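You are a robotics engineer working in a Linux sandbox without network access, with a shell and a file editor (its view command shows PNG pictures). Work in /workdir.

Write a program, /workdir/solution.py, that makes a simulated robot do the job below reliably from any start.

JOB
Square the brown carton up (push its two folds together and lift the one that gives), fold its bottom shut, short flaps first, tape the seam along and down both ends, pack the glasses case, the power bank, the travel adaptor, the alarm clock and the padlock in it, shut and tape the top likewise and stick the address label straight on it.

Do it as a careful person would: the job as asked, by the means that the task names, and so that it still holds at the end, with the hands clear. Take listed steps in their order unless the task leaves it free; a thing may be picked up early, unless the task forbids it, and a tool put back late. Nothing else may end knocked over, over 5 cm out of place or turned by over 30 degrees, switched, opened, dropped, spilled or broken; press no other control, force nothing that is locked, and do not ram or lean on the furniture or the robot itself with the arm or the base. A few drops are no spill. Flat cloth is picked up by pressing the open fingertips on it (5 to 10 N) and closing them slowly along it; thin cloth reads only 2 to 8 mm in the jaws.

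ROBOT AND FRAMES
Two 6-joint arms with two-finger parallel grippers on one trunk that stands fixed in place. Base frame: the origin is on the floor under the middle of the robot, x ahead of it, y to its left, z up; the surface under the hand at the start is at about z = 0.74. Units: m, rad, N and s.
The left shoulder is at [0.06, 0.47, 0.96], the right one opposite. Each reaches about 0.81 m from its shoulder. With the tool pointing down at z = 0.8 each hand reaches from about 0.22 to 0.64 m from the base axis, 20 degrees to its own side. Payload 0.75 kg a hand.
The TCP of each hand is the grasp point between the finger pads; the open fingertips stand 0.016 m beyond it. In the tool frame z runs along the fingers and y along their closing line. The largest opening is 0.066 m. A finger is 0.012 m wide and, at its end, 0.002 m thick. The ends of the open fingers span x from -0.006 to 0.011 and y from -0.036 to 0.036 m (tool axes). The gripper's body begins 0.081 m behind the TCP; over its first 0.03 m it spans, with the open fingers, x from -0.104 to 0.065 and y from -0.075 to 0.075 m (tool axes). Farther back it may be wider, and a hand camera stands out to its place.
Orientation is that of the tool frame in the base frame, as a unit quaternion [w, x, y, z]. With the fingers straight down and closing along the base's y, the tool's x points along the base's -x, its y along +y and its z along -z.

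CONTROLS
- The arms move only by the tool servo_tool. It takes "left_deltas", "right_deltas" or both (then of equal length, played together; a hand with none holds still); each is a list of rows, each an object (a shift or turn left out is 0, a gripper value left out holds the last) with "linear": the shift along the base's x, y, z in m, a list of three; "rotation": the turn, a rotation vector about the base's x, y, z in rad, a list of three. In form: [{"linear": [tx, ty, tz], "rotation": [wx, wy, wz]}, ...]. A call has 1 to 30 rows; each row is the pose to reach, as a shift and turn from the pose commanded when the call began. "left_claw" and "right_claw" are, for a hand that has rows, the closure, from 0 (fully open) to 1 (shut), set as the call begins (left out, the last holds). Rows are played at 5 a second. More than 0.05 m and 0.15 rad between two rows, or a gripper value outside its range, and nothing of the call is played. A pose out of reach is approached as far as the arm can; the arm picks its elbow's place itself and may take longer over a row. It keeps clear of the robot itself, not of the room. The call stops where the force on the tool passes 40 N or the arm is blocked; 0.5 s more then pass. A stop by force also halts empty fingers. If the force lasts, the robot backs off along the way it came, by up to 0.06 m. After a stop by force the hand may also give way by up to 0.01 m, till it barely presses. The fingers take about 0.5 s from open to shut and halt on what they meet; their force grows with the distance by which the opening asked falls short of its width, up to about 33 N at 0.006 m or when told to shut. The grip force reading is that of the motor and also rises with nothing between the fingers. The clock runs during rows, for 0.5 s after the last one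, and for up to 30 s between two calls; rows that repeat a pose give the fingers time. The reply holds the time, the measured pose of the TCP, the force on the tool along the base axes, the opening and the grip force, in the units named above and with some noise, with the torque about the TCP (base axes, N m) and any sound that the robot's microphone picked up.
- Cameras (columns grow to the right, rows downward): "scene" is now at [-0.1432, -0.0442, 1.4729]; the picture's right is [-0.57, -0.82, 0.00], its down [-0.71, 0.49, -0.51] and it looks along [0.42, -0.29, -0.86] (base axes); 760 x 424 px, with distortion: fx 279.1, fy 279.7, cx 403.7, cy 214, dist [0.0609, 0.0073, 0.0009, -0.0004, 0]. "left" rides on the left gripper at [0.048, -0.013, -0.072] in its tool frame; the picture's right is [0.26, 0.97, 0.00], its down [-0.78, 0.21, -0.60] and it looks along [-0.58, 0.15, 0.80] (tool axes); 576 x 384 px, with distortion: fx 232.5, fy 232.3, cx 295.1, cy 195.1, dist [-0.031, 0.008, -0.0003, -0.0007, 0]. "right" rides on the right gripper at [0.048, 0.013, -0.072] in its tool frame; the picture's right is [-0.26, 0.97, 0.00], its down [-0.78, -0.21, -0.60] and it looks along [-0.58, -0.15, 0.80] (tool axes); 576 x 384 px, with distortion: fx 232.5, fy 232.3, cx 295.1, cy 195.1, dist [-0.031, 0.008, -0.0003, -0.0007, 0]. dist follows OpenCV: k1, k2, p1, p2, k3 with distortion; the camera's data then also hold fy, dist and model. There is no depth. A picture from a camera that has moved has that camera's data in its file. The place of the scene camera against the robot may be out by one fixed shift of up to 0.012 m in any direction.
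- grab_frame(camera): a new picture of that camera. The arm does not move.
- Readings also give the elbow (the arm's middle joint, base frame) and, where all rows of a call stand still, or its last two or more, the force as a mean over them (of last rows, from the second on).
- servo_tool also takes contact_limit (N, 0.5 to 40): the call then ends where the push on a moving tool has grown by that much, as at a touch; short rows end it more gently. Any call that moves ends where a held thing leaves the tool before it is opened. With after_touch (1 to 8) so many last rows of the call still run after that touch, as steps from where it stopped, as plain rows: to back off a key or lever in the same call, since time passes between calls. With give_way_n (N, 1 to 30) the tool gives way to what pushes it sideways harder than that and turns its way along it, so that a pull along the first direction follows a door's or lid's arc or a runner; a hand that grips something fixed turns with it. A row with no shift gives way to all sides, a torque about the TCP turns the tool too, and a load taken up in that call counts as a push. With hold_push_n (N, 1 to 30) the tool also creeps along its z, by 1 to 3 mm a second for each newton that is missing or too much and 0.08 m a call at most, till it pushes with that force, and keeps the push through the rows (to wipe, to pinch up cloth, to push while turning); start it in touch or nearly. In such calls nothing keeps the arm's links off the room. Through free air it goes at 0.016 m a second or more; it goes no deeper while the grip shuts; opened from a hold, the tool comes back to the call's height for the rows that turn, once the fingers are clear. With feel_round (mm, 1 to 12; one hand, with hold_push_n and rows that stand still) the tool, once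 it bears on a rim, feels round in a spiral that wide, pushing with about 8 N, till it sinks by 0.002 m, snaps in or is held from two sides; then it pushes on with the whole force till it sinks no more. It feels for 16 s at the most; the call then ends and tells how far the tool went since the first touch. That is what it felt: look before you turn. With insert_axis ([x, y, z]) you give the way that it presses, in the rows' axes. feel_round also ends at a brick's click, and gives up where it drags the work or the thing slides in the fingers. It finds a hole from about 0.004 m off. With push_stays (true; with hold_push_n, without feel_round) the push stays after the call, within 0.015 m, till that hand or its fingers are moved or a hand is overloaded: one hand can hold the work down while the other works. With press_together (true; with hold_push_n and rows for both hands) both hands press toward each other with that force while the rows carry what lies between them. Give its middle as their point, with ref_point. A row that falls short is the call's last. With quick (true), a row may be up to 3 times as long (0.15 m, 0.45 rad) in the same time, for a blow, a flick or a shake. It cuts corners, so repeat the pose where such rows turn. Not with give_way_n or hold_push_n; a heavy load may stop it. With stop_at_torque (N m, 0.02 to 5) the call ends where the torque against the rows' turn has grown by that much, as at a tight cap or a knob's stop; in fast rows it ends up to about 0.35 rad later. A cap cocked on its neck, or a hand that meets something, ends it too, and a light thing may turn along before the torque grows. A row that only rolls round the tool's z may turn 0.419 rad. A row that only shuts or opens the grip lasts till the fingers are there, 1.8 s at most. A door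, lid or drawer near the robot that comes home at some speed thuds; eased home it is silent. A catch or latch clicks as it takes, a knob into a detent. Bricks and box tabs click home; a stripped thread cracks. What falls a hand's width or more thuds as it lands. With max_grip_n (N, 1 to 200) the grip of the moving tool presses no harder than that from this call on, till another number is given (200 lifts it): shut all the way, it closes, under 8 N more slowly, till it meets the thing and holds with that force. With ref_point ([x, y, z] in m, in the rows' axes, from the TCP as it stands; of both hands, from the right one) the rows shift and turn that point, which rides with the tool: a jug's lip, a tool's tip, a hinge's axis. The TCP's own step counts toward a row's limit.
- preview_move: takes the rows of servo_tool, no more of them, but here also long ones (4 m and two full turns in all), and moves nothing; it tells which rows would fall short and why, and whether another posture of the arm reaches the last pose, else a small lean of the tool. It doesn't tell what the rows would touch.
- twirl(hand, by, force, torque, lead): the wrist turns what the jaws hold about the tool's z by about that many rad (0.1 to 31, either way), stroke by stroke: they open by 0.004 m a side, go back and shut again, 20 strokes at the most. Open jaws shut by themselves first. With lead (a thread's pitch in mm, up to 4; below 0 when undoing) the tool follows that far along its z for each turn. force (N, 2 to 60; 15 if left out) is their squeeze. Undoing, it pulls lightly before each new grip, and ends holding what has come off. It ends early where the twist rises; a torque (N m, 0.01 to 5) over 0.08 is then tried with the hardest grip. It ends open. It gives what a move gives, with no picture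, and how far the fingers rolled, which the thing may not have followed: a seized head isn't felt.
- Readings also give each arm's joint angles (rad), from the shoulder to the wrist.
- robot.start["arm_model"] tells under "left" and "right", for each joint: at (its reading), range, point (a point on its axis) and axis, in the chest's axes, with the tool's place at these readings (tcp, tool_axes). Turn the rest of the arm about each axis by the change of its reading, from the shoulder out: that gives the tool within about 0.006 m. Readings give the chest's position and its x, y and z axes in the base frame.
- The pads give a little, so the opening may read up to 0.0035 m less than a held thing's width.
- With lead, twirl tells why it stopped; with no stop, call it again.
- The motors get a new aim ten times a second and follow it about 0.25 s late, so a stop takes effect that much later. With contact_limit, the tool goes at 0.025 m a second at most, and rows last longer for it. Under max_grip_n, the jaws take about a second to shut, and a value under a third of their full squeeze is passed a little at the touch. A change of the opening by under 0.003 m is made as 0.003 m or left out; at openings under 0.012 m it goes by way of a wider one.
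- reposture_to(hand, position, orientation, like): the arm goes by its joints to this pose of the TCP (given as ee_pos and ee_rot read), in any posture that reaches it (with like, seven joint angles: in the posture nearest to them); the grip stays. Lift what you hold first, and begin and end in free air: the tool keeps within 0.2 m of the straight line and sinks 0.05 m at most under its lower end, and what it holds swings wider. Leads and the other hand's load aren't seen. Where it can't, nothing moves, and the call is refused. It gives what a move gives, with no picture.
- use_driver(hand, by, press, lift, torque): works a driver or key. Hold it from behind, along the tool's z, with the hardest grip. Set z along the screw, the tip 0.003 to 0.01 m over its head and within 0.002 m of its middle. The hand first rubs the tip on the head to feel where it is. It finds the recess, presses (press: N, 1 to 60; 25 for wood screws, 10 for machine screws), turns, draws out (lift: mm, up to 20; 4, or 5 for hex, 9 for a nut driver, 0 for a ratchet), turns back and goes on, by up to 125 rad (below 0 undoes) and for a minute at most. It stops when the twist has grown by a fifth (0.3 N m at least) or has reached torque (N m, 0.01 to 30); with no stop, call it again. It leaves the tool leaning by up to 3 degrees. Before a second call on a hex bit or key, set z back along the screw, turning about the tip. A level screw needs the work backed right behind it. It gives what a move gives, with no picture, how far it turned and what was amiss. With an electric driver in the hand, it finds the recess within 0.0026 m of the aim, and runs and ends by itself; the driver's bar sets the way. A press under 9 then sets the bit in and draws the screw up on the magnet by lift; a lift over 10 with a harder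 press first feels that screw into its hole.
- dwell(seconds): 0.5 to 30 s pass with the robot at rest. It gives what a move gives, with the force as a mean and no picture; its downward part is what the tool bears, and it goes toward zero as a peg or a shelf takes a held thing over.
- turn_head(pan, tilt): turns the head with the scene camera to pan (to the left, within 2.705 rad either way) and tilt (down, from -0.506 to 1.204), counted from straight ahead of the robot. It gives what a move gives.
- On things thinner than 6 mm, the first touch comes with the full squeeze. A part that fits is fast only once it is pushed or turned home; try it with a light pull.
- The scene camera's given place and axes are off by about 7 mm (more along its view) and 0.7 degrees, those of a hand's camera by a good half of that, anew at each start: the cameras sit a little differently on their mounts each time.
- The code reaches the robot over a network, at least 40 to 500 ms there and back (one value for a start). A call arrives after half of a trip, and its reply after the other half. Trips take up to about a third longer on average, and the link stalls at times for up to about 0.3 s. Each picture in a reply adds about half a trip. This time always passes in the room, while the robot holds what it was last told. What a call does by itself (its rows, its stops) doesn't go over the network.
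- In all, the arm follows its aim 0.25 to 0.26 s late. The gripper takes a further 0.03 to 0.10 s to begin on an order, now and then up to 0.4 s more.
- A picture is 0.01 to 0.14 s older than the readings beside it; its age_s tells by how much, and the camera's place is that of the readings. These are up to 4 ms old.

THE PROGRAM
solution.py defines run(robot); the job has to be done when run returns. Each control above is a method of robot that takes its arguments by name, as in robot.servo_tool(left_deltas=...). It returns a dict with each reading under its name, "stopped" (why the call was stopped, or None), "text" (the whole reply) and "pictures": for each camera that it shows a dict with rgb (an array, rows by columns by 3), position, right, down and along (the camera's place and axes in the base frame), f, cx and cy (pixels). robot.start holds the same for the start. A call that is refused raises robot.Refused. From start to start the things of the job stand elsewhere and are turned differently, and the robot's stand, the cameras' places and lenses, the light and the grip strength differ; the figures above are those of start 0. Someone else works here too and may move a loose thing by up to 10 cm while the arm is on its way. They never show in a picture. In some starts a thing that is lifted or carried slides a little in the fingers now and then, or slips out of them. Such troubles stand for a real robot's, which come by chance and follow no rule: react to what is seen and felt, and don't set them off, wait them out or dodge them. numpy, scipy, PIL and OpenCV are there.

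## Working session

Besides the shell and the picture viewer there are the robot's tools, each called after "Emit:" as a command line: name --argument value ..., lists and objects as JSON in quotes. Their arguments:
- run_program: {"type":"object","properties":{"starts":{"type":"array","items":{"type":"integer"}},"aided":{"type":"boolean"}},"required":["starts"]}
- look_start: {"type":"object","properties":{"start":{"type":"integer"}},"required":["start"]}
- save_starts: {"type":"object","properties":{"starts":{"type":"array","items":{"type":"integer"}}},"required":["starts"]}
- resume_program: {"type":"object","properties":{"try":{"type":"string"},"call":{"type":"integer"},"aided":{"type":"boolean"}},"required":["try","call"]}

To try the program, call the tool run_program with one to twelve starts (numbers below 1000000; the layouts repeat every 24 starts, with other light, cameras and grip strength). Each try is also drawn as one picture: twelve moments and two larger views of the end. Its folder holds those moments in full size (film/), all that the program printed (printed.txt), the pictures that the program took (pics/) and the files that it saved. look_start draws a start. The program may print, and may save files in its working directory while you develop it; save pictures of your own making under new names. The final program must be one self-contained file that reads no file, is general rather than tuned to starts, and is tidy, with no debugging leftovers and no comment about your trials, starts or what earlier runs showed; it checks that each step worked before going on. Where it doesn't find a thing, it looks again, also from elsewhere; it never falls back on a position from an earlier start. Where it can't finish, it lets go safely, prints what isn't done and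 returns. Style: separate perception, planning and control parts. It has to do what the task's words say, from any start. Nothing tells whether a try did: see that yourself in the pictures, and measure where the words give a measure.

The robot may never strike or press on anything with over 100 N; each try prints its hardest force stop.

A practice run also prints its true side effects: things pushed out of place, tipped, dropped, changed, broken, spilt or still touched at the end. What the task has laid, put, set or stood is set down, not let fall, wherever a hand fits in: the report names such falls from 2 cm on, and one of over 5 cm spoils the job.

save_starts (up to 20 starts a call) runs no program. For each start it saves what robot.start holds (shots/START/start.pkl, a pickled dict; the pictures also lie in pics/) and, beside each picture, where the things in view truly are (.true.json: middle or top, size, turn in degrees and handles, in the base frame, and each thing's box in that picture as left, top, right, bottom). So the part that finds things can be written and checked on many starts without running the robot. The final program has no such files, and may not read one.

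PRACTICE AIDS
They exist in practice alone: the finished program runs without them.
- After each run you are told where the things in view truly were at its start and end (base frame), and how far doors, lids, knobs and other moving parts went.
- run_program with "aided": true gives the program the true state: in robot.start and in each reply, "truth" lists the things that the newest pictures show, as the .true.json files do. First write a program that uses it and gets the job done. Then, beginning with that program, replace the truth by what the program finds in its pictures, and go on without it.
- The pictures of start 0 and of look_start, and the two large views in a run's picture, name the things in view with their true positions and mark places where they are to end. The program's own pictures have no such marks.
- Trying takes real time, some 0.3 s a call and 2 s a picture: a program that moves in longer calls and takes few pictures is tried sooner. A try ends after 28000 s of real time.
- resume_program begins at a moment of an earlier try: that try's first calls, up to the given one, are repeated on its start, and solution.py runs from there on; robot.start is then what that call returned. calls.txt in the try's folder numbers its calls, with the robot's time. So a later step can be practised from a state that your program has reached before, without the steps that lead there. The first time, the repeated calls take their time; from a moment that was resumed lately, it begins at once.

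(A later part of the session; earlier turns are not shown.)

```bash
cd /workdir; dev/build; cp -r src tmp/src_run144; cat src/42_motions.py; cat tmp/r12.py; cat dev/ed.py
```

```text
# ======================================================================== planning: the hands' poses
#
# These poses are given in the carton's frame: x (W) points away from the robot, y (U) to the left along the seam.
# `end` is +1 for the left short side and -1 for the right; `side` is +1 for the far long side and -1 for the near.

END_OF = {'left': 1, 'right': -1}

# the tube's shear, the push that brings its folds together, and the push down on the fold that rises
SQUARING = ((2, 18, 0), (8, 18, 0), (14, 15, 1), (25, 10, 1.5), (45, 6, 2), (60, 6, 4), (75, 6, 7), (90, 4, 4),
            (105, 5, 6), (116, 3, 7))
# the carton's turn about U and the height of its middle, to stand it up and to turn it over
STANDING_UP = ((0, 0.86), (25, 0.905), (50, 0.925), (75, 0.912), (90, 0.897), (90, 0.883))
TURNING_OVER = ((0, 0.897), (20, 0.928), (45, 0.938), (70, 0.932), (100, 0.905), (130, 0.888), (155, 0.865),
                (180, 0.83), (180, 0.805), (180, 0.785))
# the gun's tilt on the top, by the roller's u
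TAPE_TILTS = (-0.115, -0.09, 0.02, 0.06, 0.115), (3, -6, -12, -18, -34)
# The roller's u and height over the top, the gun's tilt, and its push along U and up: at the places where the tape is
# pressed on, one after the other, and on the ways through the air that lead to the first place of each face.
TAPE_PLACES = np.array([(-0.1405, -0.03, 50, 5, 0), (-0.1405, -0.005, 47, 5, 0.5)]
                       + [(u, 0.012, np.interp(u, *TAPE_TILTS), 1.2, -4.5)
                          for u in np.clip(np.linspace(-0.118, 0.118, 12), -0.115, 0.115)]
                       + [(0.1405, -0.006, -63, -6.5, 0), (0.1405, -0.025, -63, -6.5, 0)])
TAPE_LEADS = {0: ((-0.16, 0.035, 35, 0, 0), (-0.16, -0.03, 50, 0, 0), (-0.146, -0.03, 50, 0, 0)),
              2: ((-0.145, 0, 40, 0, 1), (-0.141, 0.021, 25, 0, 0), (-0.116, 0.021, 6, 0.5, 0)),
              14: ((0.124, 0.02, -45, 0, 0), (0.148, 0.017, -58, 0, 0), (0.148, -0.006, -63, 0, 0))}
# each item's lane (far or near) and u in the carton, the end that the hand's camera faces, and the hand's tilt
PLACES = {'glasses case': (-1, -0.043, -1, 0), 'power bank': (1, -0.068, -1, 8), 'travel adaptor': (1, 0.012, 1, 0),
          'alarm clock': (-1, 0.066, 1, 9), 'padlock': (1, 0.066, 1, 9)}
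# the fingertips' place along the label, their height and their pitch as they lay it down, far end first
LAYING = ((-0.03, 0.125, 18), (-0.025, 0.08, 18), (-0.032, 0.055, 24), (-0.041, 0.03, 32), (-0.053, 0.006, 42))
LABEL_SPOT = Frame(-0.047, 0.012, -90)         # on the near flap, along the seam
GUN_GRIP = vec(-0.037, -0.017, -0.007)         # where the TCP lies in the gun's frame
GUN_LEAN, GUN_DROOP = 44, 50                   # the hand's lean toward the handle at the grasp, and once the gun hangs


def on_flat_carton(side, u, frame):
    """An open hand pressed on the flat carton; the farther off that lies, the more it leans toward its shoulder."""
    point = vec(-0.015, u, 0.751)
    reach = frame.world(point) - SHOULDER[side]
    return tip_at(point, tool(heading(reach) - frame.yaw, np.interp(norm(reach[:2]), (0.3, 0.45, 0.7), (85, 70, 42))))


def at_low_fold(back=0.0):
    """The left fingertips on the table against the flat carton's left fold."""
    return tip_at(vec(-0.015, 0.1255 + back, TABLE_Z + 0.002), tool(-68, 51, -90))


LEFT_ASIDE = shifted(at_low_fold(0.08), 0.02 * Z)


def at_rising_fold(shear, back=0.0):
    """The right fingers overhanging the fold that rises."""
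    point = vec(-0.015, -0.1215 - 0.1965 * cos(shear) - back, 0.737 + 0.1965 * sin(shear))
    return tip_at(point, tool(90, np.interp(shear, (20, 70, 90, 130), (85, 120, 112, 95))), vec(-0.006, 0, 0.016))


def raising_fold(shear):
    """Past square the left hand's rail holds the wall back, so that the tube's foot slides to the right."""
    return at_rising_fold(shear, 0.12 * np.tan(rad(max(shear - 88, 0))))


def beside_lying(shear, end, gap=0.0):
    """An open hand on a short wall of the lying tube; the right one comes from above unless its wall overhangs."""
    pose = beside_standing(0.885, end, gap) if shear > 85 else standing_up(0, 0.84, end, gap)
    return shifted(pose, -0.125 / np.tan(rad(shear)) * Y)


def standing_up(angle, z, end, gap=0.0):
    """An open hand on a short wall of the tube, which has been turned up by an angle."""
    T = turn(Y, angle)
    return tip_at(z * Z + T @ vec(0, end * (HALF_U + gap), 0.025), T @ tool(-90 * end, 0, 90 * (end > 0)))


def turning_over(angle, z, end, gap=0.0):
    """An open hand on a short wall; it comes from above before the turn and after it."""
    pitch = np.interp(angle, (0, 45, 120, 180), (-22, 0, 0, 25))
    return tip_at(vec(0, end * (HALF_U + BOARD / 2 + gap), z), turn(Y, 180 - angle) @ tool(-90 * end, pitch))


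def beside_standing(top, end, gap=0.0, lean=0, w=0.0):
    """An open hand on a short wall of the standing carton. The left one lies level, or comes from above with a lean."""
    lean = lean if end > 0 else -15
    depth, R = (0.025, turn(Y, lean) @ tool(-90 * end, 46, 180)) if lean else (0.02, tool(-90, 0))
    return tip_at(vec(w, end * (HALF_U + BOARD / 2 + gap), top - depth), R)


def flap_axes(outward, angle):
    """The directions along a flap that is folded in by an angle, and out of its outer face."""
    return cos(angle) * Z - sin(angle) * outward, cos(angle) * outward + sin(angle) * Z


def on_short_flap(end, angle, top, gap=0.0):
    along, out = flap_axes(end * Y, angle)
    point = vec(0, end * HALF_U, top - 1.5 * BOARD) + 0.06 * along + (0.005 + gap) * out
    return tip_at(point, tool(-90 * end, np.interp(angle, (100, 125), (29 if end > 0 else 42, 53))))


def fork(top, height, u=0.0):
    """The open right hand over the gap between the short flaps, with a fingertip for each."""
    return tip_at(vec(-0.005, u, top - BOARD + height), tool(0, 76))


def on_long_flap(side, angle, top, radius, u, gap):
    along, out = flap_axes(side * X, angle)
    return vec(side * HALF_W, u, top - BOARD / 2) + radius * along + gap * out


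def pinching(side, angle, top, u=0.103):
    """The left hand's hold on a long flap's left corner."""
    return tip_at(on_long_flap(side, angle, top, 0.08, u, 0), turn(Y, -side * angle) @ tool(-90, 12))


def pressing_near_flap(angle, top, gap=0.0):
    return tip_at(on_long_flap(-1, angle, top, 0.06, -0.02, 0.005 + gap), tool(0, 60))


def straddling(angle, top, gap=0.0):
    """The open left hand's far finger on the far flap; at 90 degrees it has a finger on each side of the seam."""
    point = on_long_flap(1, angle, top, np.interp(angle, (40, 90), (0.075, 0.066)), 0.052, 0.005 + gap)
    return tip_at(point - 0.0335 * X, tool(-90, 20))


def anchoring(top, gap=0.0):
    """The left hand on the far left corner, out of the gun's way."""
    return tip_at(vec(0.088, 0.112, top + 0.002 + gap), tool(-116, 18))


def holding_way(top, angle=37):
    """All that the left hand does while the seam is taped, from beside the far flap at this angle on."""
    return [shifted(straddling(angle, top, 0.025), 0.06 * Y + 0.02 * Z), straddling(angle, top, 0.025),
            straddling(angle, top), straddling(90, top), anchoring(top, 0.02), anchoring(top)]


def grasping(yaw, pitch, lean, offset, back=0.0):
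    """A hold on an item, in the item's frame; the jaws close across its length if yaw is 0 or 180."""
    R = turn(Z, yaw) @ turn(X, lean) @ tool(0, pitch)
    point, _ = tip_at((TABLE_Z + 0.003 + 0.02 * abs(sin(lean))) * Z, R, vec(0.0037, 0, 0.016 * sin(pitch)))
    return point * (0, 0, 1) - (0.0037 * R[:, 0]) * (1, 1, 0) + offset * X - back * R[:, 2], R


def behind_item(name, way, head, pitch, gap):
    """The shut fingers near the table, a gap from the side of an item that is to be pushed this way in its frame."""
    block = item_block(name, BASE)
    point = block.centre * (1, 1, 0) - way * (abs(way @ block.half) + gap) + (TABLE_Z + 0.007) * Z
    return tip_at(point, tool(head, pitch))


def on_item(name, head, pitch):
    """The shut fingers on the middle of an item's top."""
    return tip_at((TABLE_Z + ITEMS[name].height) * Z, tool(head, pitch))


def stowing(name):
    """The right hand's way from over the open carton down to an item's place; it leans to keep off the flaps."""
    lane, u, end, tilt = PLACES[name]
    R = turn(Y, -15 * lane) @ turn(X, tilt * end) @ tool(-90 * end, 90)
    entry = vec(0.024 * lane, end * (0.02 + 0.09 * sin(tilt)), FLOOR)
    point = vec(0.046 * lane, u, FLOOR + 0.028 + ITEMS[name].length / 4 * sin(tilt)) - 0.0037 * R[:, 0]
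    return [(entry + 0.245 * Z, R), (entry + 0.08 * Z, R), (point + 0.045 * Z, R), (point, R)]


def gun_in_hand(lean):
    """The hand's axes in the gun's frame."""
    return tool(0, 90 - lean, 180)


def at_gun(lean=GUN_LEAN, back=0.0):
    """The hold on the gun that lies on the table, in its frame."""
    R = gun_in_hand(lean)
    return GUN_GRIP + GUN_Z * Z + back * unit(1.5 * Z - R[:, 2]), R


def on_handle(rest, x, yaw, pitch, lean, back=0.0):
    """A hold on the handle of the gun that rests this way, at x along it."""
    return shifted(grasping(yaw, pitch, lean, 0, back), GUN_RESTS[rest][0] @ (x, HANDLE_Y, 0) * (1, 1, 0) + 0.005 * Z)


def hanging_length(x):
    return ROLLER[0] + ROLLER_RADIUS - x


def laying_gun(x, across):
    """The way that lays the gun on its side when it hangs from x on its handle; the jaws close `across` in its axes.

    The head comes down first and the handle turns between the pads. If that leaves it on edge, it is rolled over.
    """
    length, R = hanging_length(x), tool(0, 55, 180 * (across[1] < across[2]))
    way = [(vec(x + (length + 0.02) * (1 - cos(angle)), HANDLE_Y, 0.764 + length * sin(angle)), R)
           for angle in (85, 70, 55, 38, 20, 0)]
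    return way + [(way[-1][0] + 0.015 * Z, turn(X, -50) @ R)] * int(abs(across[2]) > abs(across[1]))


def from_above(pose):
    return [shifted(pose, 0.05 * Z), pose]


def taping(u, height, tilt, top, lean=GUN_DROOP):
    """The pose that puts the gun's roller over the seam's line."""
    ahead = sin(tilt) * Y - cos(tilt) * Z
    gun = np.column_stack([ahead, np.cross(-X, ahead), -X])
    return vec(0, u, top + height) + gun @ (GUN_GRIP - ROLLER), gun @ gun_in_hand(lean)


def taping_way(top):
    return [taping(*step[:3], top) for number, place in enumerate(TAPE_PLACES)
            for step in (*TAPE_LEADS.get(number, ()), place)]


def tape_lead(number):
    """The steps that bring the roller from high over the seam to a place where a strip begins."""
    u, _, tilt, _, _ = TAPE_PLACES[number]
    face = max(first for first in TAPE_LEADS if first <= number)
    over = np.clip(u, -0.11, 0.11), 0.05, np.clip(tilt, -30, 15), 0, 0
    return [over, *([(u, 0.021, tilt, 0, 0)] if face == 2 else TAPE_LEADS[face])]


def tape_cut(number):
    """The steps that tip the blade into the tape and draw the gun away, after the last place of a strip."""
    u, height, tilt, _, _ = TAPE_PLACES[number]
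    out, tilt = (0.175 * np.sign(u) if height < 0 else u), np.clip(tilt, -30, 35)
    return [(out, height + 0.02 * (height > 0), tilt, 0, 0), (out, 0.06, tilt, 0, 0),
            (np.clip(u, -0.1, 0), 0.1, 0, 0, 0)]


def on_label(skew, w, z, pitch, back=0.0):
    """The left hand's pinch on the label's near end, in the label's frame, with the fingers askew by an angle."""
    R = turn(Y, pitch) @ tool(skew, 0, -90)
    return tip_at(vec(w + 0.006 * sin(skew), -0.04 * sin(skew), z) - back * turn(Z, skew) @ X, R)


def peeling(skew):
    """The way to the label's end that stands over the feeder, and up with it."""
    return [on_label(skew, -0.047, LABEL_Z + z, 18, back)
            for z, back in ((0.03, 0.045), (0.003, 0.035), (0, 0), (0.13, 0))]


def laying(skew):
    return LABEL_SPOT.poses(on_label(skew, w, LOW_TOP + z, pitch) for w, z, pitch in LAYING)


def leaving_label(skew):
    return [shifted(laying(skew)[-1], vec(0, back, up)) for back, up in ((0.03, 0), (0.045, 0.003), (0.07, 0.03))]


def dabbing(point, gap=0.0):
    """The shut right fingers on a point of the shut top."""
    return tip_at(vec(*point[:2], LOW_TOP + 0.002 + gap), tool(15, 62))


def label_balls(skew):
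    """A ball that fills the label as it hangs from the pinch, in the tool frame."""
    p, R = on_label(skew, 0, 0, 18)
    return np.r_[(vec(0.04, 0, -0.045) - p) @ R, 0.055][None]


def hanging_balls(x):
    """Balls that fill the gun as it hangs along the fingers from x on its handle, in the tool frame."""
    return np.array([(0, 0, along - x, radius) for along, radius in ((-0.06, 0.025), (0.04, 0.08), (0.11, 0.05))])


def gun_balls():
    """Balls that fill the held gun, in the tool frame."""
    balls = np.array([(0.04, 0.011, 0, 0.053), (0.105, -0.03, 0, 0.028), (0.135, -0.04, 0, 0.02),
                      (-0.02, -0.017, 0, 0.022), (-0.06, -0.017, 0, 0.02), (-0.1, -0.017, 0, 0.02),
                      (-0.135, -0.017, 0, 0.02)])
    return np.c_[(balls[:, :3] - GUN_GRIP) @ gun_in_hand(GUN_DROOP), balls[:, 3]]


import sys; sys.path.insert(0,'/workdir/tmp')
from r8 import *
import re
def job(run,n): return pickle.load(open(f'/workdir/runs/{run}/st/{n}.pk','rb'))[0]
def stepno(run,k): return int(re.search(rf'STEP {k} .* (\d+) t=',open(f'/workdir/runs/{run}/log.txt').read())[1])
if __name__=='__main__':
    j=job('145_start4012',stepno('145_start4012',3)); b=j.bench; print(b.table,j.carton,{k:v[1] for k,v in j.plan.items()})
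    for n in (127,130,140,150):
        v=pic('144_start4012',n).correct(j.rig.scene_error); v.table_colour=b.tints['scene']; f=b.find('carton',v,j.carton); b.note('carton',f,lying_carton(f,2))
        st,site=j.plan['square']; print(n,f,st.rate(np.array([f.numbers,site.numbers]),b.table,b.fixed_blocks(),-9))
        for frames,hands in j.flat_slide():
            print('   ',frames[0],frames[-1],{s:round(float(best_postures(s,*stacked(filled_in([shifted(frames[0].pose(p),0.04*Z)]+[fr.pose(p) for fr in frames])))[0]),2) for s,p in hands.items()},{s:p[0] for s,p in hands.items()})
def sub(f,a,b,n=1):
    import glob
    f=glob.glob('/workdir/src/'+f+'*')[0]; s=open(f).read(); assert a in s,(f,a); open(f,'w').write(s.replace(a,b) if n==0 else s.replace(a,b,n))
def redef(f,name,new):
    "replace a top-level def/class or a method"
    import glob,re
    f=glob.glob('/workdir/src/'+f+'*')[0]; L=open(f).read().split('\n')
    i=[k for k,l in enumerate(L) if re.match(r'\s*(def|class) '+name+r'\b',l)][0]; ind=len(L[i])-len(L[i].lstrip()); j=i+1
    while j<len(L) and (not L[j].strip() or len(L[j])-len(L[j].lstrip())>ind): j+=1
    while not L[j-1].strip(): j-=1
    if not new:
        while j<len(L) and not L[j].strip(): j+=1
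    open(f,'w').write('\n'.join(L[:i]+(new.strip('\n').split('\n') if new else [])+L[j:]))
```

```bash
cd /workdir; cat src/25_things.py; cat tmp/r12b.py; cat tmp/r8.py | head -40; grep -n "def coverage" -A14 src/30_camera.py; nproc
```

```text
# ======================================================================== the things

BOARD = 0.0035
INNER_U, INNER_W = 0.25, 0.195                 # the carton's inside, along the seam and across it
HALF_U, HALF_W = (INNER_U + BOARD) / 2, (INNER_W + BOARD) / 2
HALF_HEIGHT, FLAP = 0.0485, 0.099
HIGH_TOP = 0.9363                              # the shut face while the carton stands on its open flaps
LOW_TOP = 0.8398                               # and while it stands on its shut bottom
FLOOR = TABLE_Z + 2 * BOARD
# places (u, depth under the top) that the tape has to cover, from the right end wall over the seam to the left one
SEAM = np.array([(-0.1285, 0.031), (-0.1285, 0.012)] + [(u, 0) for u in np.linspace(-0.116, 0.116, 12)]
                + [(0.1285, 0.012), (0.1285, 0.031)])

Item = namedtuple('Item', 'length width height rounding')
ITEMS = {'glasses case': Item(0.14, 0.052, 0.034, 0.008), 'power bank': Item(0.092, 0.048, 0.022, 0.005),
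         'travel adaptor': Item(0.048, 0.048, 0.038, 0.004), 'alarm clock': Item(0.056, 0.054, 0.025, 0.004),
         'padlock': Item(0.037, 0.038, 0.018, 0.002)}
SHACKLE = 0.027                                # how far it stands out of the padlock's body, along W

GUN_Z = 0.769                                  # the gun's middle plane while it lies on its side
GUN_MASS, GUN_CENTRE = 0.37, vec(0.03, 0, 0)
HANDLE_Y = -0.017
# how the gun can rest on the table: its axes in a frame whose W runs from handle to roll, and its origin's height
GUN_RESTS = {'side': (np.eye(3), GUN_Z), 'wrong side': (turn(X, 180), GUN_Z),
             'edge': (turn(Y, -6) @ turn(X, 90), 0.786), 'back': (turn(Y, -21) @ turn(X, -90), 0.788)}
ROLLER, ROLLER_RADIUS = vec(0.143, -0.048, 0), 0.012
LABEL_Z, LABEL_LENGTH, LABEL_WIDTH = 0.815, 0.13, 0.092


def tube(shear, upper=(0, 0, 0, 0), lower=(0, 0, 0, 0)):
    """The carton's walls and flaps, with the tube's axis along z and the long walls along y.

    shear is the angle of the short walls (90 is square). The flaps' angles (0 is open, 90 shut, None left out)
    come in the order near, left, far, right.
    """
    across = INNER_W * vec(sin(shear), -cos(shear), 0)
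    ring = np.array([-INNER_U * Y, INNER_U * Y, INNER_U * Y + 2 * across, 2 * across - INNER_U * Y]) / 2 - across / 2
    panels = []
    for wall in range(4):
        a, b = ring[wall], ring[(wall + 1) % 4]
        along, half = unit(b - a), norm(b - a) / 2
        out = np.cross(Z, along)
        middle, hinge = (a + b + BOARD * out) / 2, HALF_HEIGHT - BOARD * (wall % 2)
        panels.append(middle + brick((-half, half), (-BOARD / 2, BOARD / 2), (-hinge, hinge)) @ [along, out, Z])
        for end, angle in ((Z, upper[wall]), (-Z, lower[wall])):
            if angle is not None:
                axes = [along, cos(angle) * out + sin(angle) * end, cos(angle) * end - sin(angle) * out]
                flap = brick((0.003 - half, half - 0.003), (-BOARD / 2, BOARD / 2), (0, FLAP))
                panels.append(middle + hinge * end + flap @ axes)
    return panels


def lying_carton(frame, shear):
    """The panels of the tube that lies on a long wall, whose middle is the frame's origin."""
    centre = vec(0, -INNER_W / 2 * cos(shear), TABLE_Z + BOARD + INNER_W / 2 * sin(shear))
    return [frame.world(centre + panel @ [Z, Y, -X]) for panel in tube(shear)]


def standing_carton(frame, top, upper=(0, 0, 0, 0), shear=90):
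    """The panels of the carton that stands round the frame's origin, with its upper creases below this top."""
    lower = (0, 0, 0, 0) if top == HIGH_TOP else (90, None, 90, None)
    return [frame.world(panel + (top - BOARD / 2 - HALF_HEIGHT) * Z) for panel in tube(shear, upper, lower)]


def open_carton_block(frame):
    return Block(frame, (-0.105, 0.105), (-0.132, 0.132), (0, LOW_TOP + FLAP + 0.005))


def item_solid(name):
    length, width, height, rounding = ITEMS[name]
    return brick((-length / 2, length / 2), (-width / 2, width / 2), (TABLE_Z, TABLE_Z + height), rounding)


def item_block(name, frame):
    length, width, height, _ = ITEMS[name]
    return Block(frame, (-length / 2, length / 2 + SHACKLE * (name == 'padlock')), (-width / 2, width / 2),
                 (0, TABLE_Z + height))


def gun_solids():
    """The gun's handle and roll. Its x runs from handle to roll, its z along the roll's axis."""
    return [brick((-0.15, -0.025), (-0.028, -0.006), (-0.017, 0.017), 0.005),
            drum(0.04, 0.011, 0.055, (-0.024, 0.0245))]


def gun_plate():
    """The steel plate on the side that the gun normally lies on."""
    outline = (-0.038, -0.027), (-0.038, 0.027), (0.07, 0.025), (0.148, -0.04), (0.14, -0.05)
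    return np.array([(x, y, z) for x, y in outline for z in (-0.029, -0.026)])


def tape_solids():
    """The tape on the gun: the roll, the free span, and the turn round the roller."""
    span = np.array([(x, y + d, z) for x, y in ((0.0872, 0.035), (0.1323, -0.0534))
                     for d in (0, 0.001) for z in (-0.024, 0.024)])
    return [gun_solids()[1], span, drum(*ROLLER[:2], ROLLER_RADIUS, (-0.024, 0.024))]


def resting_gun(rest, solids):
    axes, z = GUN_RESTS[rest]
    return [solid @ axes.T + z * Z for solid in solids]


def gun_blocks(frame, rest='side'):
    parts = resting_gun(rest, [brick((-0.02, 0.157), (-0.062, 0.066), (-0.029, 0.028)),
                               brick((-0.152, 0), (-0.03, -0.004), (-0.019, 0.019))])
    return {name: block_round(frame, part) for name, part in zip(('gun', 'gun handle'), parts)}


def label_solid(z):
    return brick((-LABEL_LENGTH / 2, LABEL_LENGTH / 2), (-LABEL_WIDTH / 2, LABEL_WIDTH / 2), (z, z + 0.0005))


def feeder_block(label):
    return Block(label, (-LABEL_LENGTH / 2, 0.08), (-0.06, 0.06), (0, LABEL_Z + 0.002))


import sys; sys.path.insert(0,'/workdir/tmp')
from r12 import *
j=job('145_start4012',stepno('145_start4012',3)); b=j.bench; goal=j.plan['square'][1]
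for start in (Frame(0.385,-0.205,28.3),Frame(0.3725,-0.233,30),Frame(0.36,-0.22,45)):
    frames=plan_slide(start,goal,FLAT_PRINT,b.table,b.fixed_blocks()); print(start,frames[3])
    for w,u in product((-0.015,0.04,0.09),(0.095,0.12)):
        o=[]
        for sw,dp in product((0,-15,15),(0,-10,-18)):
            pt=vec(w,u,0.751); reach=frames[3].world(pt)-SHOULDER['left']
            p=tip_at(pt,tool(heading(reach)-frames[3].yaw+sw,dp+np.interp(norm(reach[:2]),(0.3,0.45,0.7),(85,70,42))))
            way=[shifted(frames[0].pose(p),0.04*Z)]+[fr.pose(p) for fr in frames]; r=rate_motion('left',way,b.fixed_blocks())
            o.append(f'{r[0]*0.15:5.2f}/{r[1]*15:3.0f}')
        print('  ',w,u,' '.join(o))
print('--- 4016')
j=job('145_start4016',165); b=j.bench; n='power bank'; f=b.places[n]; fixed,loose=b.blocks(*ITEMS),b.loose_blocks(n)
print(b.table,f,b.places['label'],j.rig.blocks['feeder'].centre,j.rig.blocks['feeder'].half,{k:b.places[k] for k in ITEMS})
res=[]
for side in SIDES:
    for h in holds(n):
        p,R=stacked(f.poses([grasping(*h,0.07),grasping(*h,0.03),grasping(*h)])); room,path=best_postures(side,p,R)
        res.append((rate_hold_here(side,n,h,f,fixed,loose)-awkwardness(h),side,h,room,clearance(side,path,hand_balls(ITEMS[n].width+0.01),loose+fixed).min(),clearance(side,path,hand_balls(),fixed).min()))
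for r in sorted(res,key=lambda r:-r[0])[:8]: print(np.round(r[0],2),r[1],r[2],np.round(r[3:],3))
for way,gap in product((X,-X,Y,-Y),(0.018,0.026,0.035)):
    o=[]
    for side,pitch,swing in product(SIDES,(90,70,58,48,38,30),(0,-25,25)):
        head=heading(f.origin-SHOULDER[side])+swing-f.yaw; st=behind_item(n,way,head,pitch,gap); en=shifted(st,(0.08+gap)*way)
        room,path=best_postures(side,*stacked(filled_in(f.poses([shifted(st,0.04*Z),st,en]))))
        fr=clearance(side,path,hand_balls(0),fixed+loose).min(); f2=clearance(side,path[:3],hand_balls(0),[item_block(n,f)]).min()
        o.append((min(room/0.15,fr/0.01,f2/0.01),side,pitch,swing,round(room,2),round(fr,3),round(f2,3)))
    print(way,gap,max(o))
import sys; sys.path.insert(0,'/workdir/tmp')
from g1 import *
import json
def pic(run,n):
    f=glob.glob(f'/workdir/runs/{run}/pics/{int(n):03d}_*.png')[0]
    return View(dict(json.load(open(f[:-3]+'json')),rgb=cv2.imread(f)[:,:,::-1]))
def tint(run,cam):
    return table_colour([pic(run,os.path.basename(f)[:3]) for f in sorted(glob.glob(f'/workdir/runs/{run}/pics/0[0-6]*_{cam}.png'))[1:9]])
if __name__=='__main__':
    run='144_start4008'; ts,tr=tint(run,'scene'),tint(run,'right'); print(ts,tr); area=vec(0.25,0.78,-1,0.3); tiles=[]
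    for a,b in ((398,401),(744,747),(892,895)):
        s,h=pic(run,a),pic(run,b); s.table_colour,h.table_colour=ts,tr
        f=find_gun(s,area); near=vec(f.x-0.3,f.x+0.3,f.y-0.3,f.y+0.3); g=find_gun(h,near); print(f,g,find_fallen_gun(s,area))
        for pts in patches(h,is_red_or_orange,GUN_Z+0.01,near,closing=0.03)[:2]:
            c=pts.mean(0); ax=np.linalg.svd(pts-c,full_matrices=False)[2][0]
            for way in(ax,-ax):
                guess=Frame(*c[:2],heading(way)-10).moved(w=-0.005); reach=max(pixels_for(h,0.015,c),8)
                print('  ',len(pts),guess,place([h],resting_gun('side',gun_solids()),guess,is_gun,reaches=(reach,reach/2,3,2)))
        print('  from scene',place([h],resting_gun('side',gun_solids()),f,is_gun,reaches=(30,15,8,3,2)))
        px=np.moveaxis(np.mgrid[:384,:576],0,-1)[...,::-1]; m=is_gun(*h.colours(px)); im=h.rgb[:,:,::-1].astype(np.uint8).copy(); im2=im.copy(); im2[m]=(0,255,0)
        if g:
            for so in resting_gun('side',gun_solids()): cv2.polylines(im,[cv2.convexHull(h.project(g.world(so)).astype(np.int32))],1,(0,255,255))
        tiles.append(np.vstack([im,im2]))
    cv2.imwrite('/workdir/tmp/v.png',np.hstack(tiles))
288:def coverage(view, solids):
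289-    """How many more pixels show board than background within the solids' silhouette."""
290-    silhouette = np.zeros(view.rgb.shape[:2], np.uint8)
291-    for solid in solids:
292-        cv2.fillConvexPoly(silhouette, cv2.convexHull((16 * view.project(solid)).astype(np.int32)), 1, shift=4)
293-    values = view.colours(np.argwhere(silhouette)[:, ::-1])
294-    return 2 * is_bare_board(*values).sum() - either(is_bare_board, is_table, is_white)(*values).sum()
295-
296-
297-def slid_over(view, shape, guess):
298-    """A guess (x, y, yaw, ...) for the solids shape(values), slid and turned while they cover more board."""
299-    values = vec(*guess)
300-    steps = np.eye(3, len(guess)) * [[0.015], [0.015], [6]]
301-    for _ in range(20):
302-        last, trials = values, values + np.r_[0 * steps[:1], steps, -steps]
2
```

```bash
cd /workdir; sed -i 's/round(room,2),round(fr,3),round(f2,3)/round(float(room),2),round(float(fr),3),round(float(f2),3)/; s/^for start in (Frame(0.385.*/for start in ():/' tmp/r12b.py; time python3 tmp/r12b.py; cat src/70_labelling.py; grep -n "def bring" -B2 -A22 src/64_shutting.py; grep -n "def find_standing" -A14 src/64_shutting.py
```

```text
--- 4016
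[ 0.2569  1.1091 -0.9494  0.415   0.213 ] (0.5071, 0.0971, -4.0) (0.5147, 0.2049, 1.1) [0.0075 0.     0.4085] [0.0725 0.06   0.4085] {'glasses case': (0.3800, 0.2400, 60.0), 'power bank': (0.5071, 0.0971, -4.0), 'travel adaptor': (0.3200, -0.6200, 90.0), 'alarm clock': (0.3200, -0.7800, 30.0), 'padlock': (0.4800, -0.8200, 150.0)}
-1.96 left (0, 75, 12, 0.0276) [-0.079 -0.002 -0.005]
-2.26 left (180, 105, -12, 0.0276) [-0.001 -0.003 -0.007]
-2.33 left (0, 75, 12, 0) [ 0.167 -0.004 -0.008]
-2.58 left (0, 60, 12, 0.0276) [ 0.21  -0.004 -0.007]
-2.63 left (180, 105, -12, 0) [ 0.196 -0.005 -0.009]
-2.9 left (180, 90, -12, -0.0276) [-0.178 -0.006 -0.009]
-2.94 left (180, 120, -12, 0.0276) [ 0.222 -0.005 -0.009]
-2.95 left (0, 60, 12, 0) [ 0.281 -0.006 -0.01 ]
[1. 0. 0.] 0.018 (np.float64(0.40188895534908864), 'left', 70, 25, 0.27, 0.004, 0.015)
[1. 0. 0.] 0.026 (np.float64(0.45916443006975627), 'left', 70, 25, 0.27, 0.005, 0.023)
[1. 0. 0.] 0.035 (np.float64(0.45916443006975627), 'left', 70, 25, 0.27, 0.005, 0.032)
[-1. -0. -0.] 0.018 (np.float64(0.3181771343736123), 'left', 70, 25, 0.16, 0.003, 0.004)
[-1. -0. -0.] 0.026 (np.float64(0.34002112958355124), 'left', 70, 25, 0.09, 0.003, 0.011)
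[-1. -0. -0.] 0.035 (np.float64(-0.0045739083225189905), 'left', 70, 25, -0.0, 0.004, 0.017)
[0. 1. 0.] 0.018 (np.float64(-3.492578796964156), 'right', 90, 25, -0.52, 0.04, 0.074)
[0. 1. 0.] 0.026 (np.float64(-3.492578796964156), 'right', 90, 25, -0.52, 0.04, 0.076)
[0. 1. 0.] 0.035 (np.float64(-3.492578796964156), 'right', 90, 25, -0.52, 0.04, 0.078)
[-0. -1. -0.] 0.018 (np.float64(-0.7527756813566088), 'right', 30, 0, -0.1, 0.004, -0.008)
[-0. -1. -0.] 0.026 (np.float64(-3.0121624008482275), 'left', 70, 25, 0.23, -0.03, 0.015)
[-0. -1. -0.] 0.035 (np.float64(-3.492578796964156), 'right', 90, 25, -0.52, 0.04, 0.059)
# ======================================================================== the job: the label

class Labelling(Packing):
    """Peels the label off its feeder and sticks it on the shut top."""

    def find_stuck_label(self):
        """The label's frame on the carton's top, or None."""
        self.withdraw()
        self.find_standing(LOW_TOP, SHUT)
        label = find_label(self.bench.look(), LOW_TOP, self.bench.area(self.carton, 0.17))
        return label if label and self.rig.blocks['carton'].distance(label.at(0, 0, LOW_TOP)) < 0.01 else None

    def peel(self, skew):
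        rig, bench = self.rig, self.bench
        self.relocate('label')
        frame = bench.places['label']
        way = frame.poses(peeling(skew))
        rig.travel('left', way[-1], way, claw=0.5, margin=0.012)
        seen = bench.find('label', bench.look('left'), frame)
        if seen and frame.gap(seen)[0] > 0.025:
            raise Trouble('the label is not where it was')
        above, before, pinch, lifted = (seen or frame).poses(peeling(skew))
        rig.move(0.08, left=above)
        rig.move(0.04, left=[before, pinch])
        rig.grip('left', 1, 6, max_grip_n=200)
        rig.move(0.05, left=lifted)
        if shows_label(bench.look('left'), frame):
            raise Trouble('the label stays on its feeder')
        rig.left.held = label_balls(skew)

    def lay(self, skew):
        """Lay the label down, far end first. The right hand pins it while the left comes off its glue."""
        rig, frame = self.rig, self.carton
        way, pin = frame.poses(laying(skew)), LABEL_SPOT.at(0.015, 0, 0)
        rig.travel('left', way[0], way[1:] + frame.poses(leaving_label(skew)), margin=0.015)
        rig.left.empty()
        rig.move(0.03, left=way[1:])
        rig.travel('right', frame.pose(dabbing(pin, 0.04)), [frame.pose(dabbing(pin))], claw=1, margin=0.012)
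        rig.move(0.04, right=frame.pose(dabbing(pin)))
        rig.press(2, right=-10 * Z)
        rig.grip('left', 0.88, 5)
        rig.move(0.02, left=frame.poses(leaving_label(skew)))
        rig.right.push = ZERO
        rig.move(0.05, right=frame.pose(dabbing(pin, 0.04)))

    def dab(self, label):
        """Press the label on, spot by spot."""
        rig, frame = self.rig, self.carton
        points = [frame.local(label.at(w, u, 0))
                  for u in (-0.025, 0.025) for w in np.sign(u) * np.linspace(-0.056, 0.056, 7)]
        rig.travel('right', frame.pose(dabbing(points[0], 0.04)), [frame.pose(dabbing(point)) for point in points],
                   claw=1)
        for point in points:
            rig.move(0.06, right=frame.poses([dabbing(point, 0.015), dabbing(point)]))
            rig.press(2, right=-8 * Z)
            rig.right.push = ZERO
            rig.move(0.06, right=frame.pose(dabbing(point, 0.015)))

    def stick_label(self):
        if self.find_stuck_label() is None:
            self.bring('label', LOW_TOP, SHUT)
            self.peel(self.plan['label'][0].skew)
            self.lay(self.plan['label'][0].skew)
        meant = Frame(*self.carton.world(LABEL_SPOT.origin)[:2], self.carton.yaw + LABEL_SPOT.yaw)
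        self.dab(self.find_stuck_label() or meant)
        label = self.find_stuck_label()
        if label is None:
            raise Trouble('the label is not on the carton')
        if abs(wrap(label.yaw - self.carton.yaw, 90)) > 8:
            raise Trouble('the label sits askew')


15-                                     (0.02, 0.02, 6, 3, 8, 8, 8, 8))[1:]
16-
17:    def bring(self, stage, top, *expected):
18-        """Slide the standing carton to where a stage of the work can be done; gives the flaps' angles."""
19-        site, aim = self.plan[stage][1], None
20-        for leniency in (0, 0.1, 0.2, 0.3, 0.6, 1.0):
21-            self.withdraw()
22-            flaps = self.find_standing(top, *expected)
23-            if self.suits(stage, 0.5, leniency):
24-                return flaps
25-            lag = np.clip(aim.numbers - self.carton.numbers, (-0.012, -0.012, -4), (0.012, 0.012, 4)) if aim else 0
26-            aim, hold = plan_shift(top, self.carton, Frame(*(site.numbers + lag)), self.bench.table,
27-                                   self.bench.fixed_blocks())
28-            self.shift(aim, hold)
29-        raise Trouble('the carton does not slide into place')
30-
31-    def fold_flaps(self, top, stage):
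32-        """Fold the flaps in until they keep their order, with the short ones under the long ones."""
33-        for _ in range(5):
34-            near, left, far, right = self.bring(stage, top, OPEN, (0, 55, 0, 55), (0, 78, 40, 78), FOLDED)
35-            if far < 22:
36-                self.fold_short_flaps(top, left, right)
37-                self.pin_short_flaps(top)
38-                self.find_standing(top, (near, 90, far, 90))
39-                self.fold_far_flap(top, far)
11:    def find_standing(self, top, *expected):
12-        """Look at the standing carton, whose flaps are expected at one of these sets of angles; gives the angles."""
13-        return self.bench.fit_carton(lambda frame, shear, *flaps: standing_carton(frame, top, flaps, shear),
14-                                     [(*self.carton.numbers, 90, *flaps) for flaps in expected],
15-                                     (0.02, 0.02, 6, 3, 8, 8, 8, 8))[1:]
16-
17-    def bring(self, stage, top, *expected):
18-        """Slide the standing carton to where a stage of the work can be done; gives the flaps' angles."""
19-        site, aim = self.plan[stage][1], None
20-        for leniency in (0, 0.1, 0.2, 0.3, 0.6, 1.0):
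21-            self.withdraw()
22-            flaps = self.find_standing(top, *expected)
23-            if self.suits(stage, 0.5, leniency):
24-                return flaps
25-            lag = np.clip(aim.numbers - self.carton.numbers, (-0.012, -0.012, -4), (0.012, 0.012, 4)) if aim else 0
real	0m1.278s
user	0m1.306s
sys	0m0.069s
```

```bash
cd /workdir; cat dev/core.py; cat runs/144_start4013/printed.txt; cat runs/144_start4010/printed.txt; ls runs/146_start4017/my runs/146_start4017/st | head -60
```

```text
"dev access to the src parts, with logging and resume"
import glob,os,sys,pickle,time
import numpy as np
np.set_printoptions(precision=4,suppress=True,linewidth=160)
for _f in sorted(glob.glob('/workdir/src/*.py')): exec(compile(open(_f).read(),_f,'exec'))
exec(compile(open('/workdir/dev/hooks.py').read(),'/workdir/dev/hooks.py','exec'))
tape_shut: stopped in row 30 (right hand): the held thing left the tool; the commanded pose is now the measured one
return_gun: there is no room for the right hand
Not done: check the tape gun, turn the carton over, pack the items, fold the top, tape the top, stick the label on, put the tape gun back
tape_shut: stopped in row 8 (right hand): the held thing left the tool; the commanded pose is now the measured one
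tape_shut: the tape gun lies out of reach
tape_shut: the tape gun lies out of reach
tape_shut: the tape gun lies out of reach
tape_shut: the tape gun lies out of reach
Not done: tape the bottom, check the tape gun, turn the carton over, pack the items, fold the top, tape the top, stick the label on, put the tape gun back
runs/146_start4017/my:
350_scene.pkl
350_scene.png
351_scene.pkl
351_scene.png
354_scene.pkl
354_scene.png
358_scene.pkl
358_scene.png
361_scene.pkl
361_scene.png
363_scene.pkl
363_scene.png
365_scene.pkl
365_scene.png
367_scene.pkl
367_scene.png
369_scene.pkl
369_scene.png
371_scene.pkl
371_scene.png
373_scene.pkl
373_scene.png
375_scene.pkl
375_scene.png
377_scene.pkl
377_scene.png
379_scene.pkl
379_scene.png
382_scene.pkl
382_scene.png
385_scene.pkl
385_scene.png
386_scene.pkl
386_scene.png

runs/146_start4017/st:
347.pk
348.pk
349.pk
352.pk
353.pk
355.pk
356.pk
357.pk
359.pk
360.pk
362.pk
364.pk
366.pk
368.pk
370.pk
372.pk
374.pk
376.pk
378.pk
380.pk
381.pk
383.pk
384.pk
```

```bash
cd /workdir; cat tmp/ends.py; ls runs/144_start4010 runs/144_start4010/film | head -40; ls runs/144_start4010/pics | tail -8; ls runs/144_start4013/pics | tail -12; cat runs/144_start4012/printed.txt; cat dev/drops; grep -n "def whole" -A45 dev/hooks.py; ls runs | tail -22
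```

```text
import sys,glob,cv2,numpy as np,json
run=sys.argv[1]; tiles=[]
for d in sorted(glob.glob(f'/workdir/runs/{run}_*')):
    fs=sorted(glob.glob(d+'/pics/*_scene.png'),key=lambda f:int(f.split('/')[-1].split('_')[0]))
    im=cv2.imread(fs[-1]); t=cv2.resize(im[150:330,330:650],None,fx=1.5,fy=1.5,interpolation=cv2.INTER_CUBIC)
    cv2.putText(t,d[-4:],(4,16),0,0.6,(0,0,0),2); tiles.append(t)
while len(tiles)%3: tiles.append(tiles[0]*0)
cv2.imwrite('/workdir/tmp/v.png',np.vstack([np.hstack(tiles[i:i+3]) for i in range(0,len(tiles),3)]))
runs/144_start4010:
calls.txt
film
film.png
pics
printed.txt
solution.py

runs/144_start4010/film:
00_0s.png
01_81s.png
02_146s.png
03_266s.png
04_409s.png
05_476s.png
06_566s.png
07_650s.png
08_722s.png
09_817s.png
10_847s.png
11_914s.png
422_scene.json
422_scene.png
425_scene.json
425_scene.png
426_right.json
426_right.png
428_right.json
428_right.png
390_scene.json
390_scene.png
391_right.json
391_right.png
393_right.json
393_right.png
397_scene.json
397_scene.png
398_right.json
398_right.png
400_right.json
400_right.png
slide_flat: the left arm does not reach
slide_flat: the left arm does not reach
slide_flat: the left arm does not reach
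slide_flat: the left arm does not reach
slide_flat: the left arm does not reach
Not done: slide the flat carton into reach, square the carton up, stand it up, fold the bottom, tape the bottom, check the tape gun, turn the carton over, pack the items, fold the top, tape the top, stick the label on, put the tape gun back
#!/bin/bash
printf "import sys; sys.path.insert(0,'/workdir/dev')\nfrom core import *\ndef run(robot): drops(robot,$1)\n" > /workdir/solution.py
114:def whole(robot,state=None,first=0,last=99,extra={}):
115-    "the whole job, or steps first..last after a resume"
116-    import traceback
117-    j=begin(robot,state)
118-    if state: j.__class__=Labelling
119-    else: j=Labelling(robot)
120-    Dev.job=j; t0=time.process_time()
121-    try:
122-        for k,(what,*step) in list(enumerate(job_steps(j)))[first:last+1]:
123-            print('STEP',k,what,Dev.n,'t=%.0f cpu=%.0f'%(Dev.clock,time.process_time()-t0)); save(j.rig); Dev.watch=extra.get(k)
124-            j.attempt(*step)
125-        print('DONE',Dev.n,'t=%.0f cpu=%.0f'%(Dev.clock,time.process_time()-t0)); save(j.rig)
126-    except Exception: print('FAILED',Dev.n,''.join(traceback.format_exc().splitlines(True)[-12:]))
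127-
128-_lg=Preparation.let_go
129-def _let(s):
130-    import traceback
131-    e=sys.exc_info()
132-    if e[0]: print('WHERE',Dev.n,e[0].__name__,' '.join(f'{f.name}:{f.lineno}' for f in traceback.extract_tb(e[2]) if '/src/' in f.filename))
133-    return _lg(s)
134-Preparation.let_go=_let
135-_si=Taping.sight
136-def _sight(s,top):
137-    r=_si(s,top); print('SIGHT',s.carton,((r.frame.origin-s.carton.origin)@s.carton.R*1000).round()[:2],round((r.top-top)*1000)); return r
138-Taping.sight=_sight
139-_st=Taping.stick
140-def _stick(s,line,place,tries):
141-    n=Dev.n; r=_st(s,line,place,tries)
142-    if Dev.n-n>1 or not r: print('STUCK',round(place[0],3),round(place[1],3),f'x{Dev.n-n}','' if r else 'NO')
143-    return r
144-Taping.stick=_stick
145-_fb=Taping.find_bare
146-def _bare(s,top):
147-    r=_fb(s,top); print('BARE',r); return r
148-Taping.find_bare=_bare
149-_pp=plan_push
150-def plan_push(name,f,*a):
151-    r=_pp(name,f,*a); print('PUSH',Dev.n,name,f,round(a[-1]-0.4,1),r and (r.side,(r.poses[2][0]-r.poses[1][0]).round(3),r.downward,round(float(deg(np.arcsin(-0.9999*r.poses[1][1][2,2])))))); return r
152-Bench.gun_rest='side'
153-def gun_truth(t):
154-    c,h=vec(*t['centre']),vec(*t['handles'][0]); d=c-h; tilt=t.get('tilt',0)
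155-    rest='side' if tilt<30 else 'wrong side' if tilt>150 else 'edge' if d[2]>0.024 else 'back'
156-    m=GUN_RESTS[rest][0]@vec(0.0939,0.0179,0)
157-    return Frame(*c[:2],heading(d)-heading(m)),rest
158-_rf=Bench.refind
159-def _refind(s,name,view):
140_start4031
141_start4020
141_start4027
142_start4027
143_start9
144_start4008
144_start4009
144_start4010
144_start4011
144_start4012
144_start4013
144_start4014
144_start4015
144_start4016
144_start4017
144_start4018
144_start4019
145_start4012
145_start4013
145_start4016
145_start4017
146_start4017
```

```bash
cd /workdir; cat tmp/mos.py; python3 - <<'P'
import glob,cv2,numpy as np
t=[]
for r in ('144_start4010','144_start4013'):
    a=sorted(glob.glob(f'runs/{r}/pics/*_scene.png'),key=lambda f:int(f.split('/')[-1].split('_')[0]))[-1]; b=sorted(glob.glob(f'runs/{r}/pics/*_right.png'),key=lambda f:int(f.split('/')[-1].split('_')[0]))[-1]; print(a,b)
    t.append(np.hstack([cv2.imread(a),cv2.resize(cv2.imread(b),(636,424))]))
cv2.imwrite('tmp/v.png',np.vstack(t))
P
```

```text
import sys,cv2,numpy as np,glob
t=[]
for a in sys.argv[1:]:
    run,n=a.split(':'); f=(glob.glob(f'/workdir/runs/{run}/pics/{int(n):03d}_*.png') if 'my' not in run else glob.glob(f'/workdir/runs/{run}/{int(n):03d}_*.png'))[0]; im=cv2.imread(f)
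    if 'scene' in f: im=cv2.resize(im[40:360,200:680],(576,384),interpolation=cv2.INTER_CUBIC)
    cv2.putText(im,a[-9:],(4,16),0,0.6,(0,255,255),2); t.append(im)
while len(t)%3: t.append(t[0]*0)
cv2.imwrite('/workdir/tmp/v.png',np.vstack([np.hstack(t[i:i+3]) for i in range(0,len(t),3)]))
runs/144_start4010/pics/425_scene.png runs/144_start4010/pics/428_right.png
runs/144_start4013/pics/397_scene.png runs/144_start4013/pics/400_right.png
```

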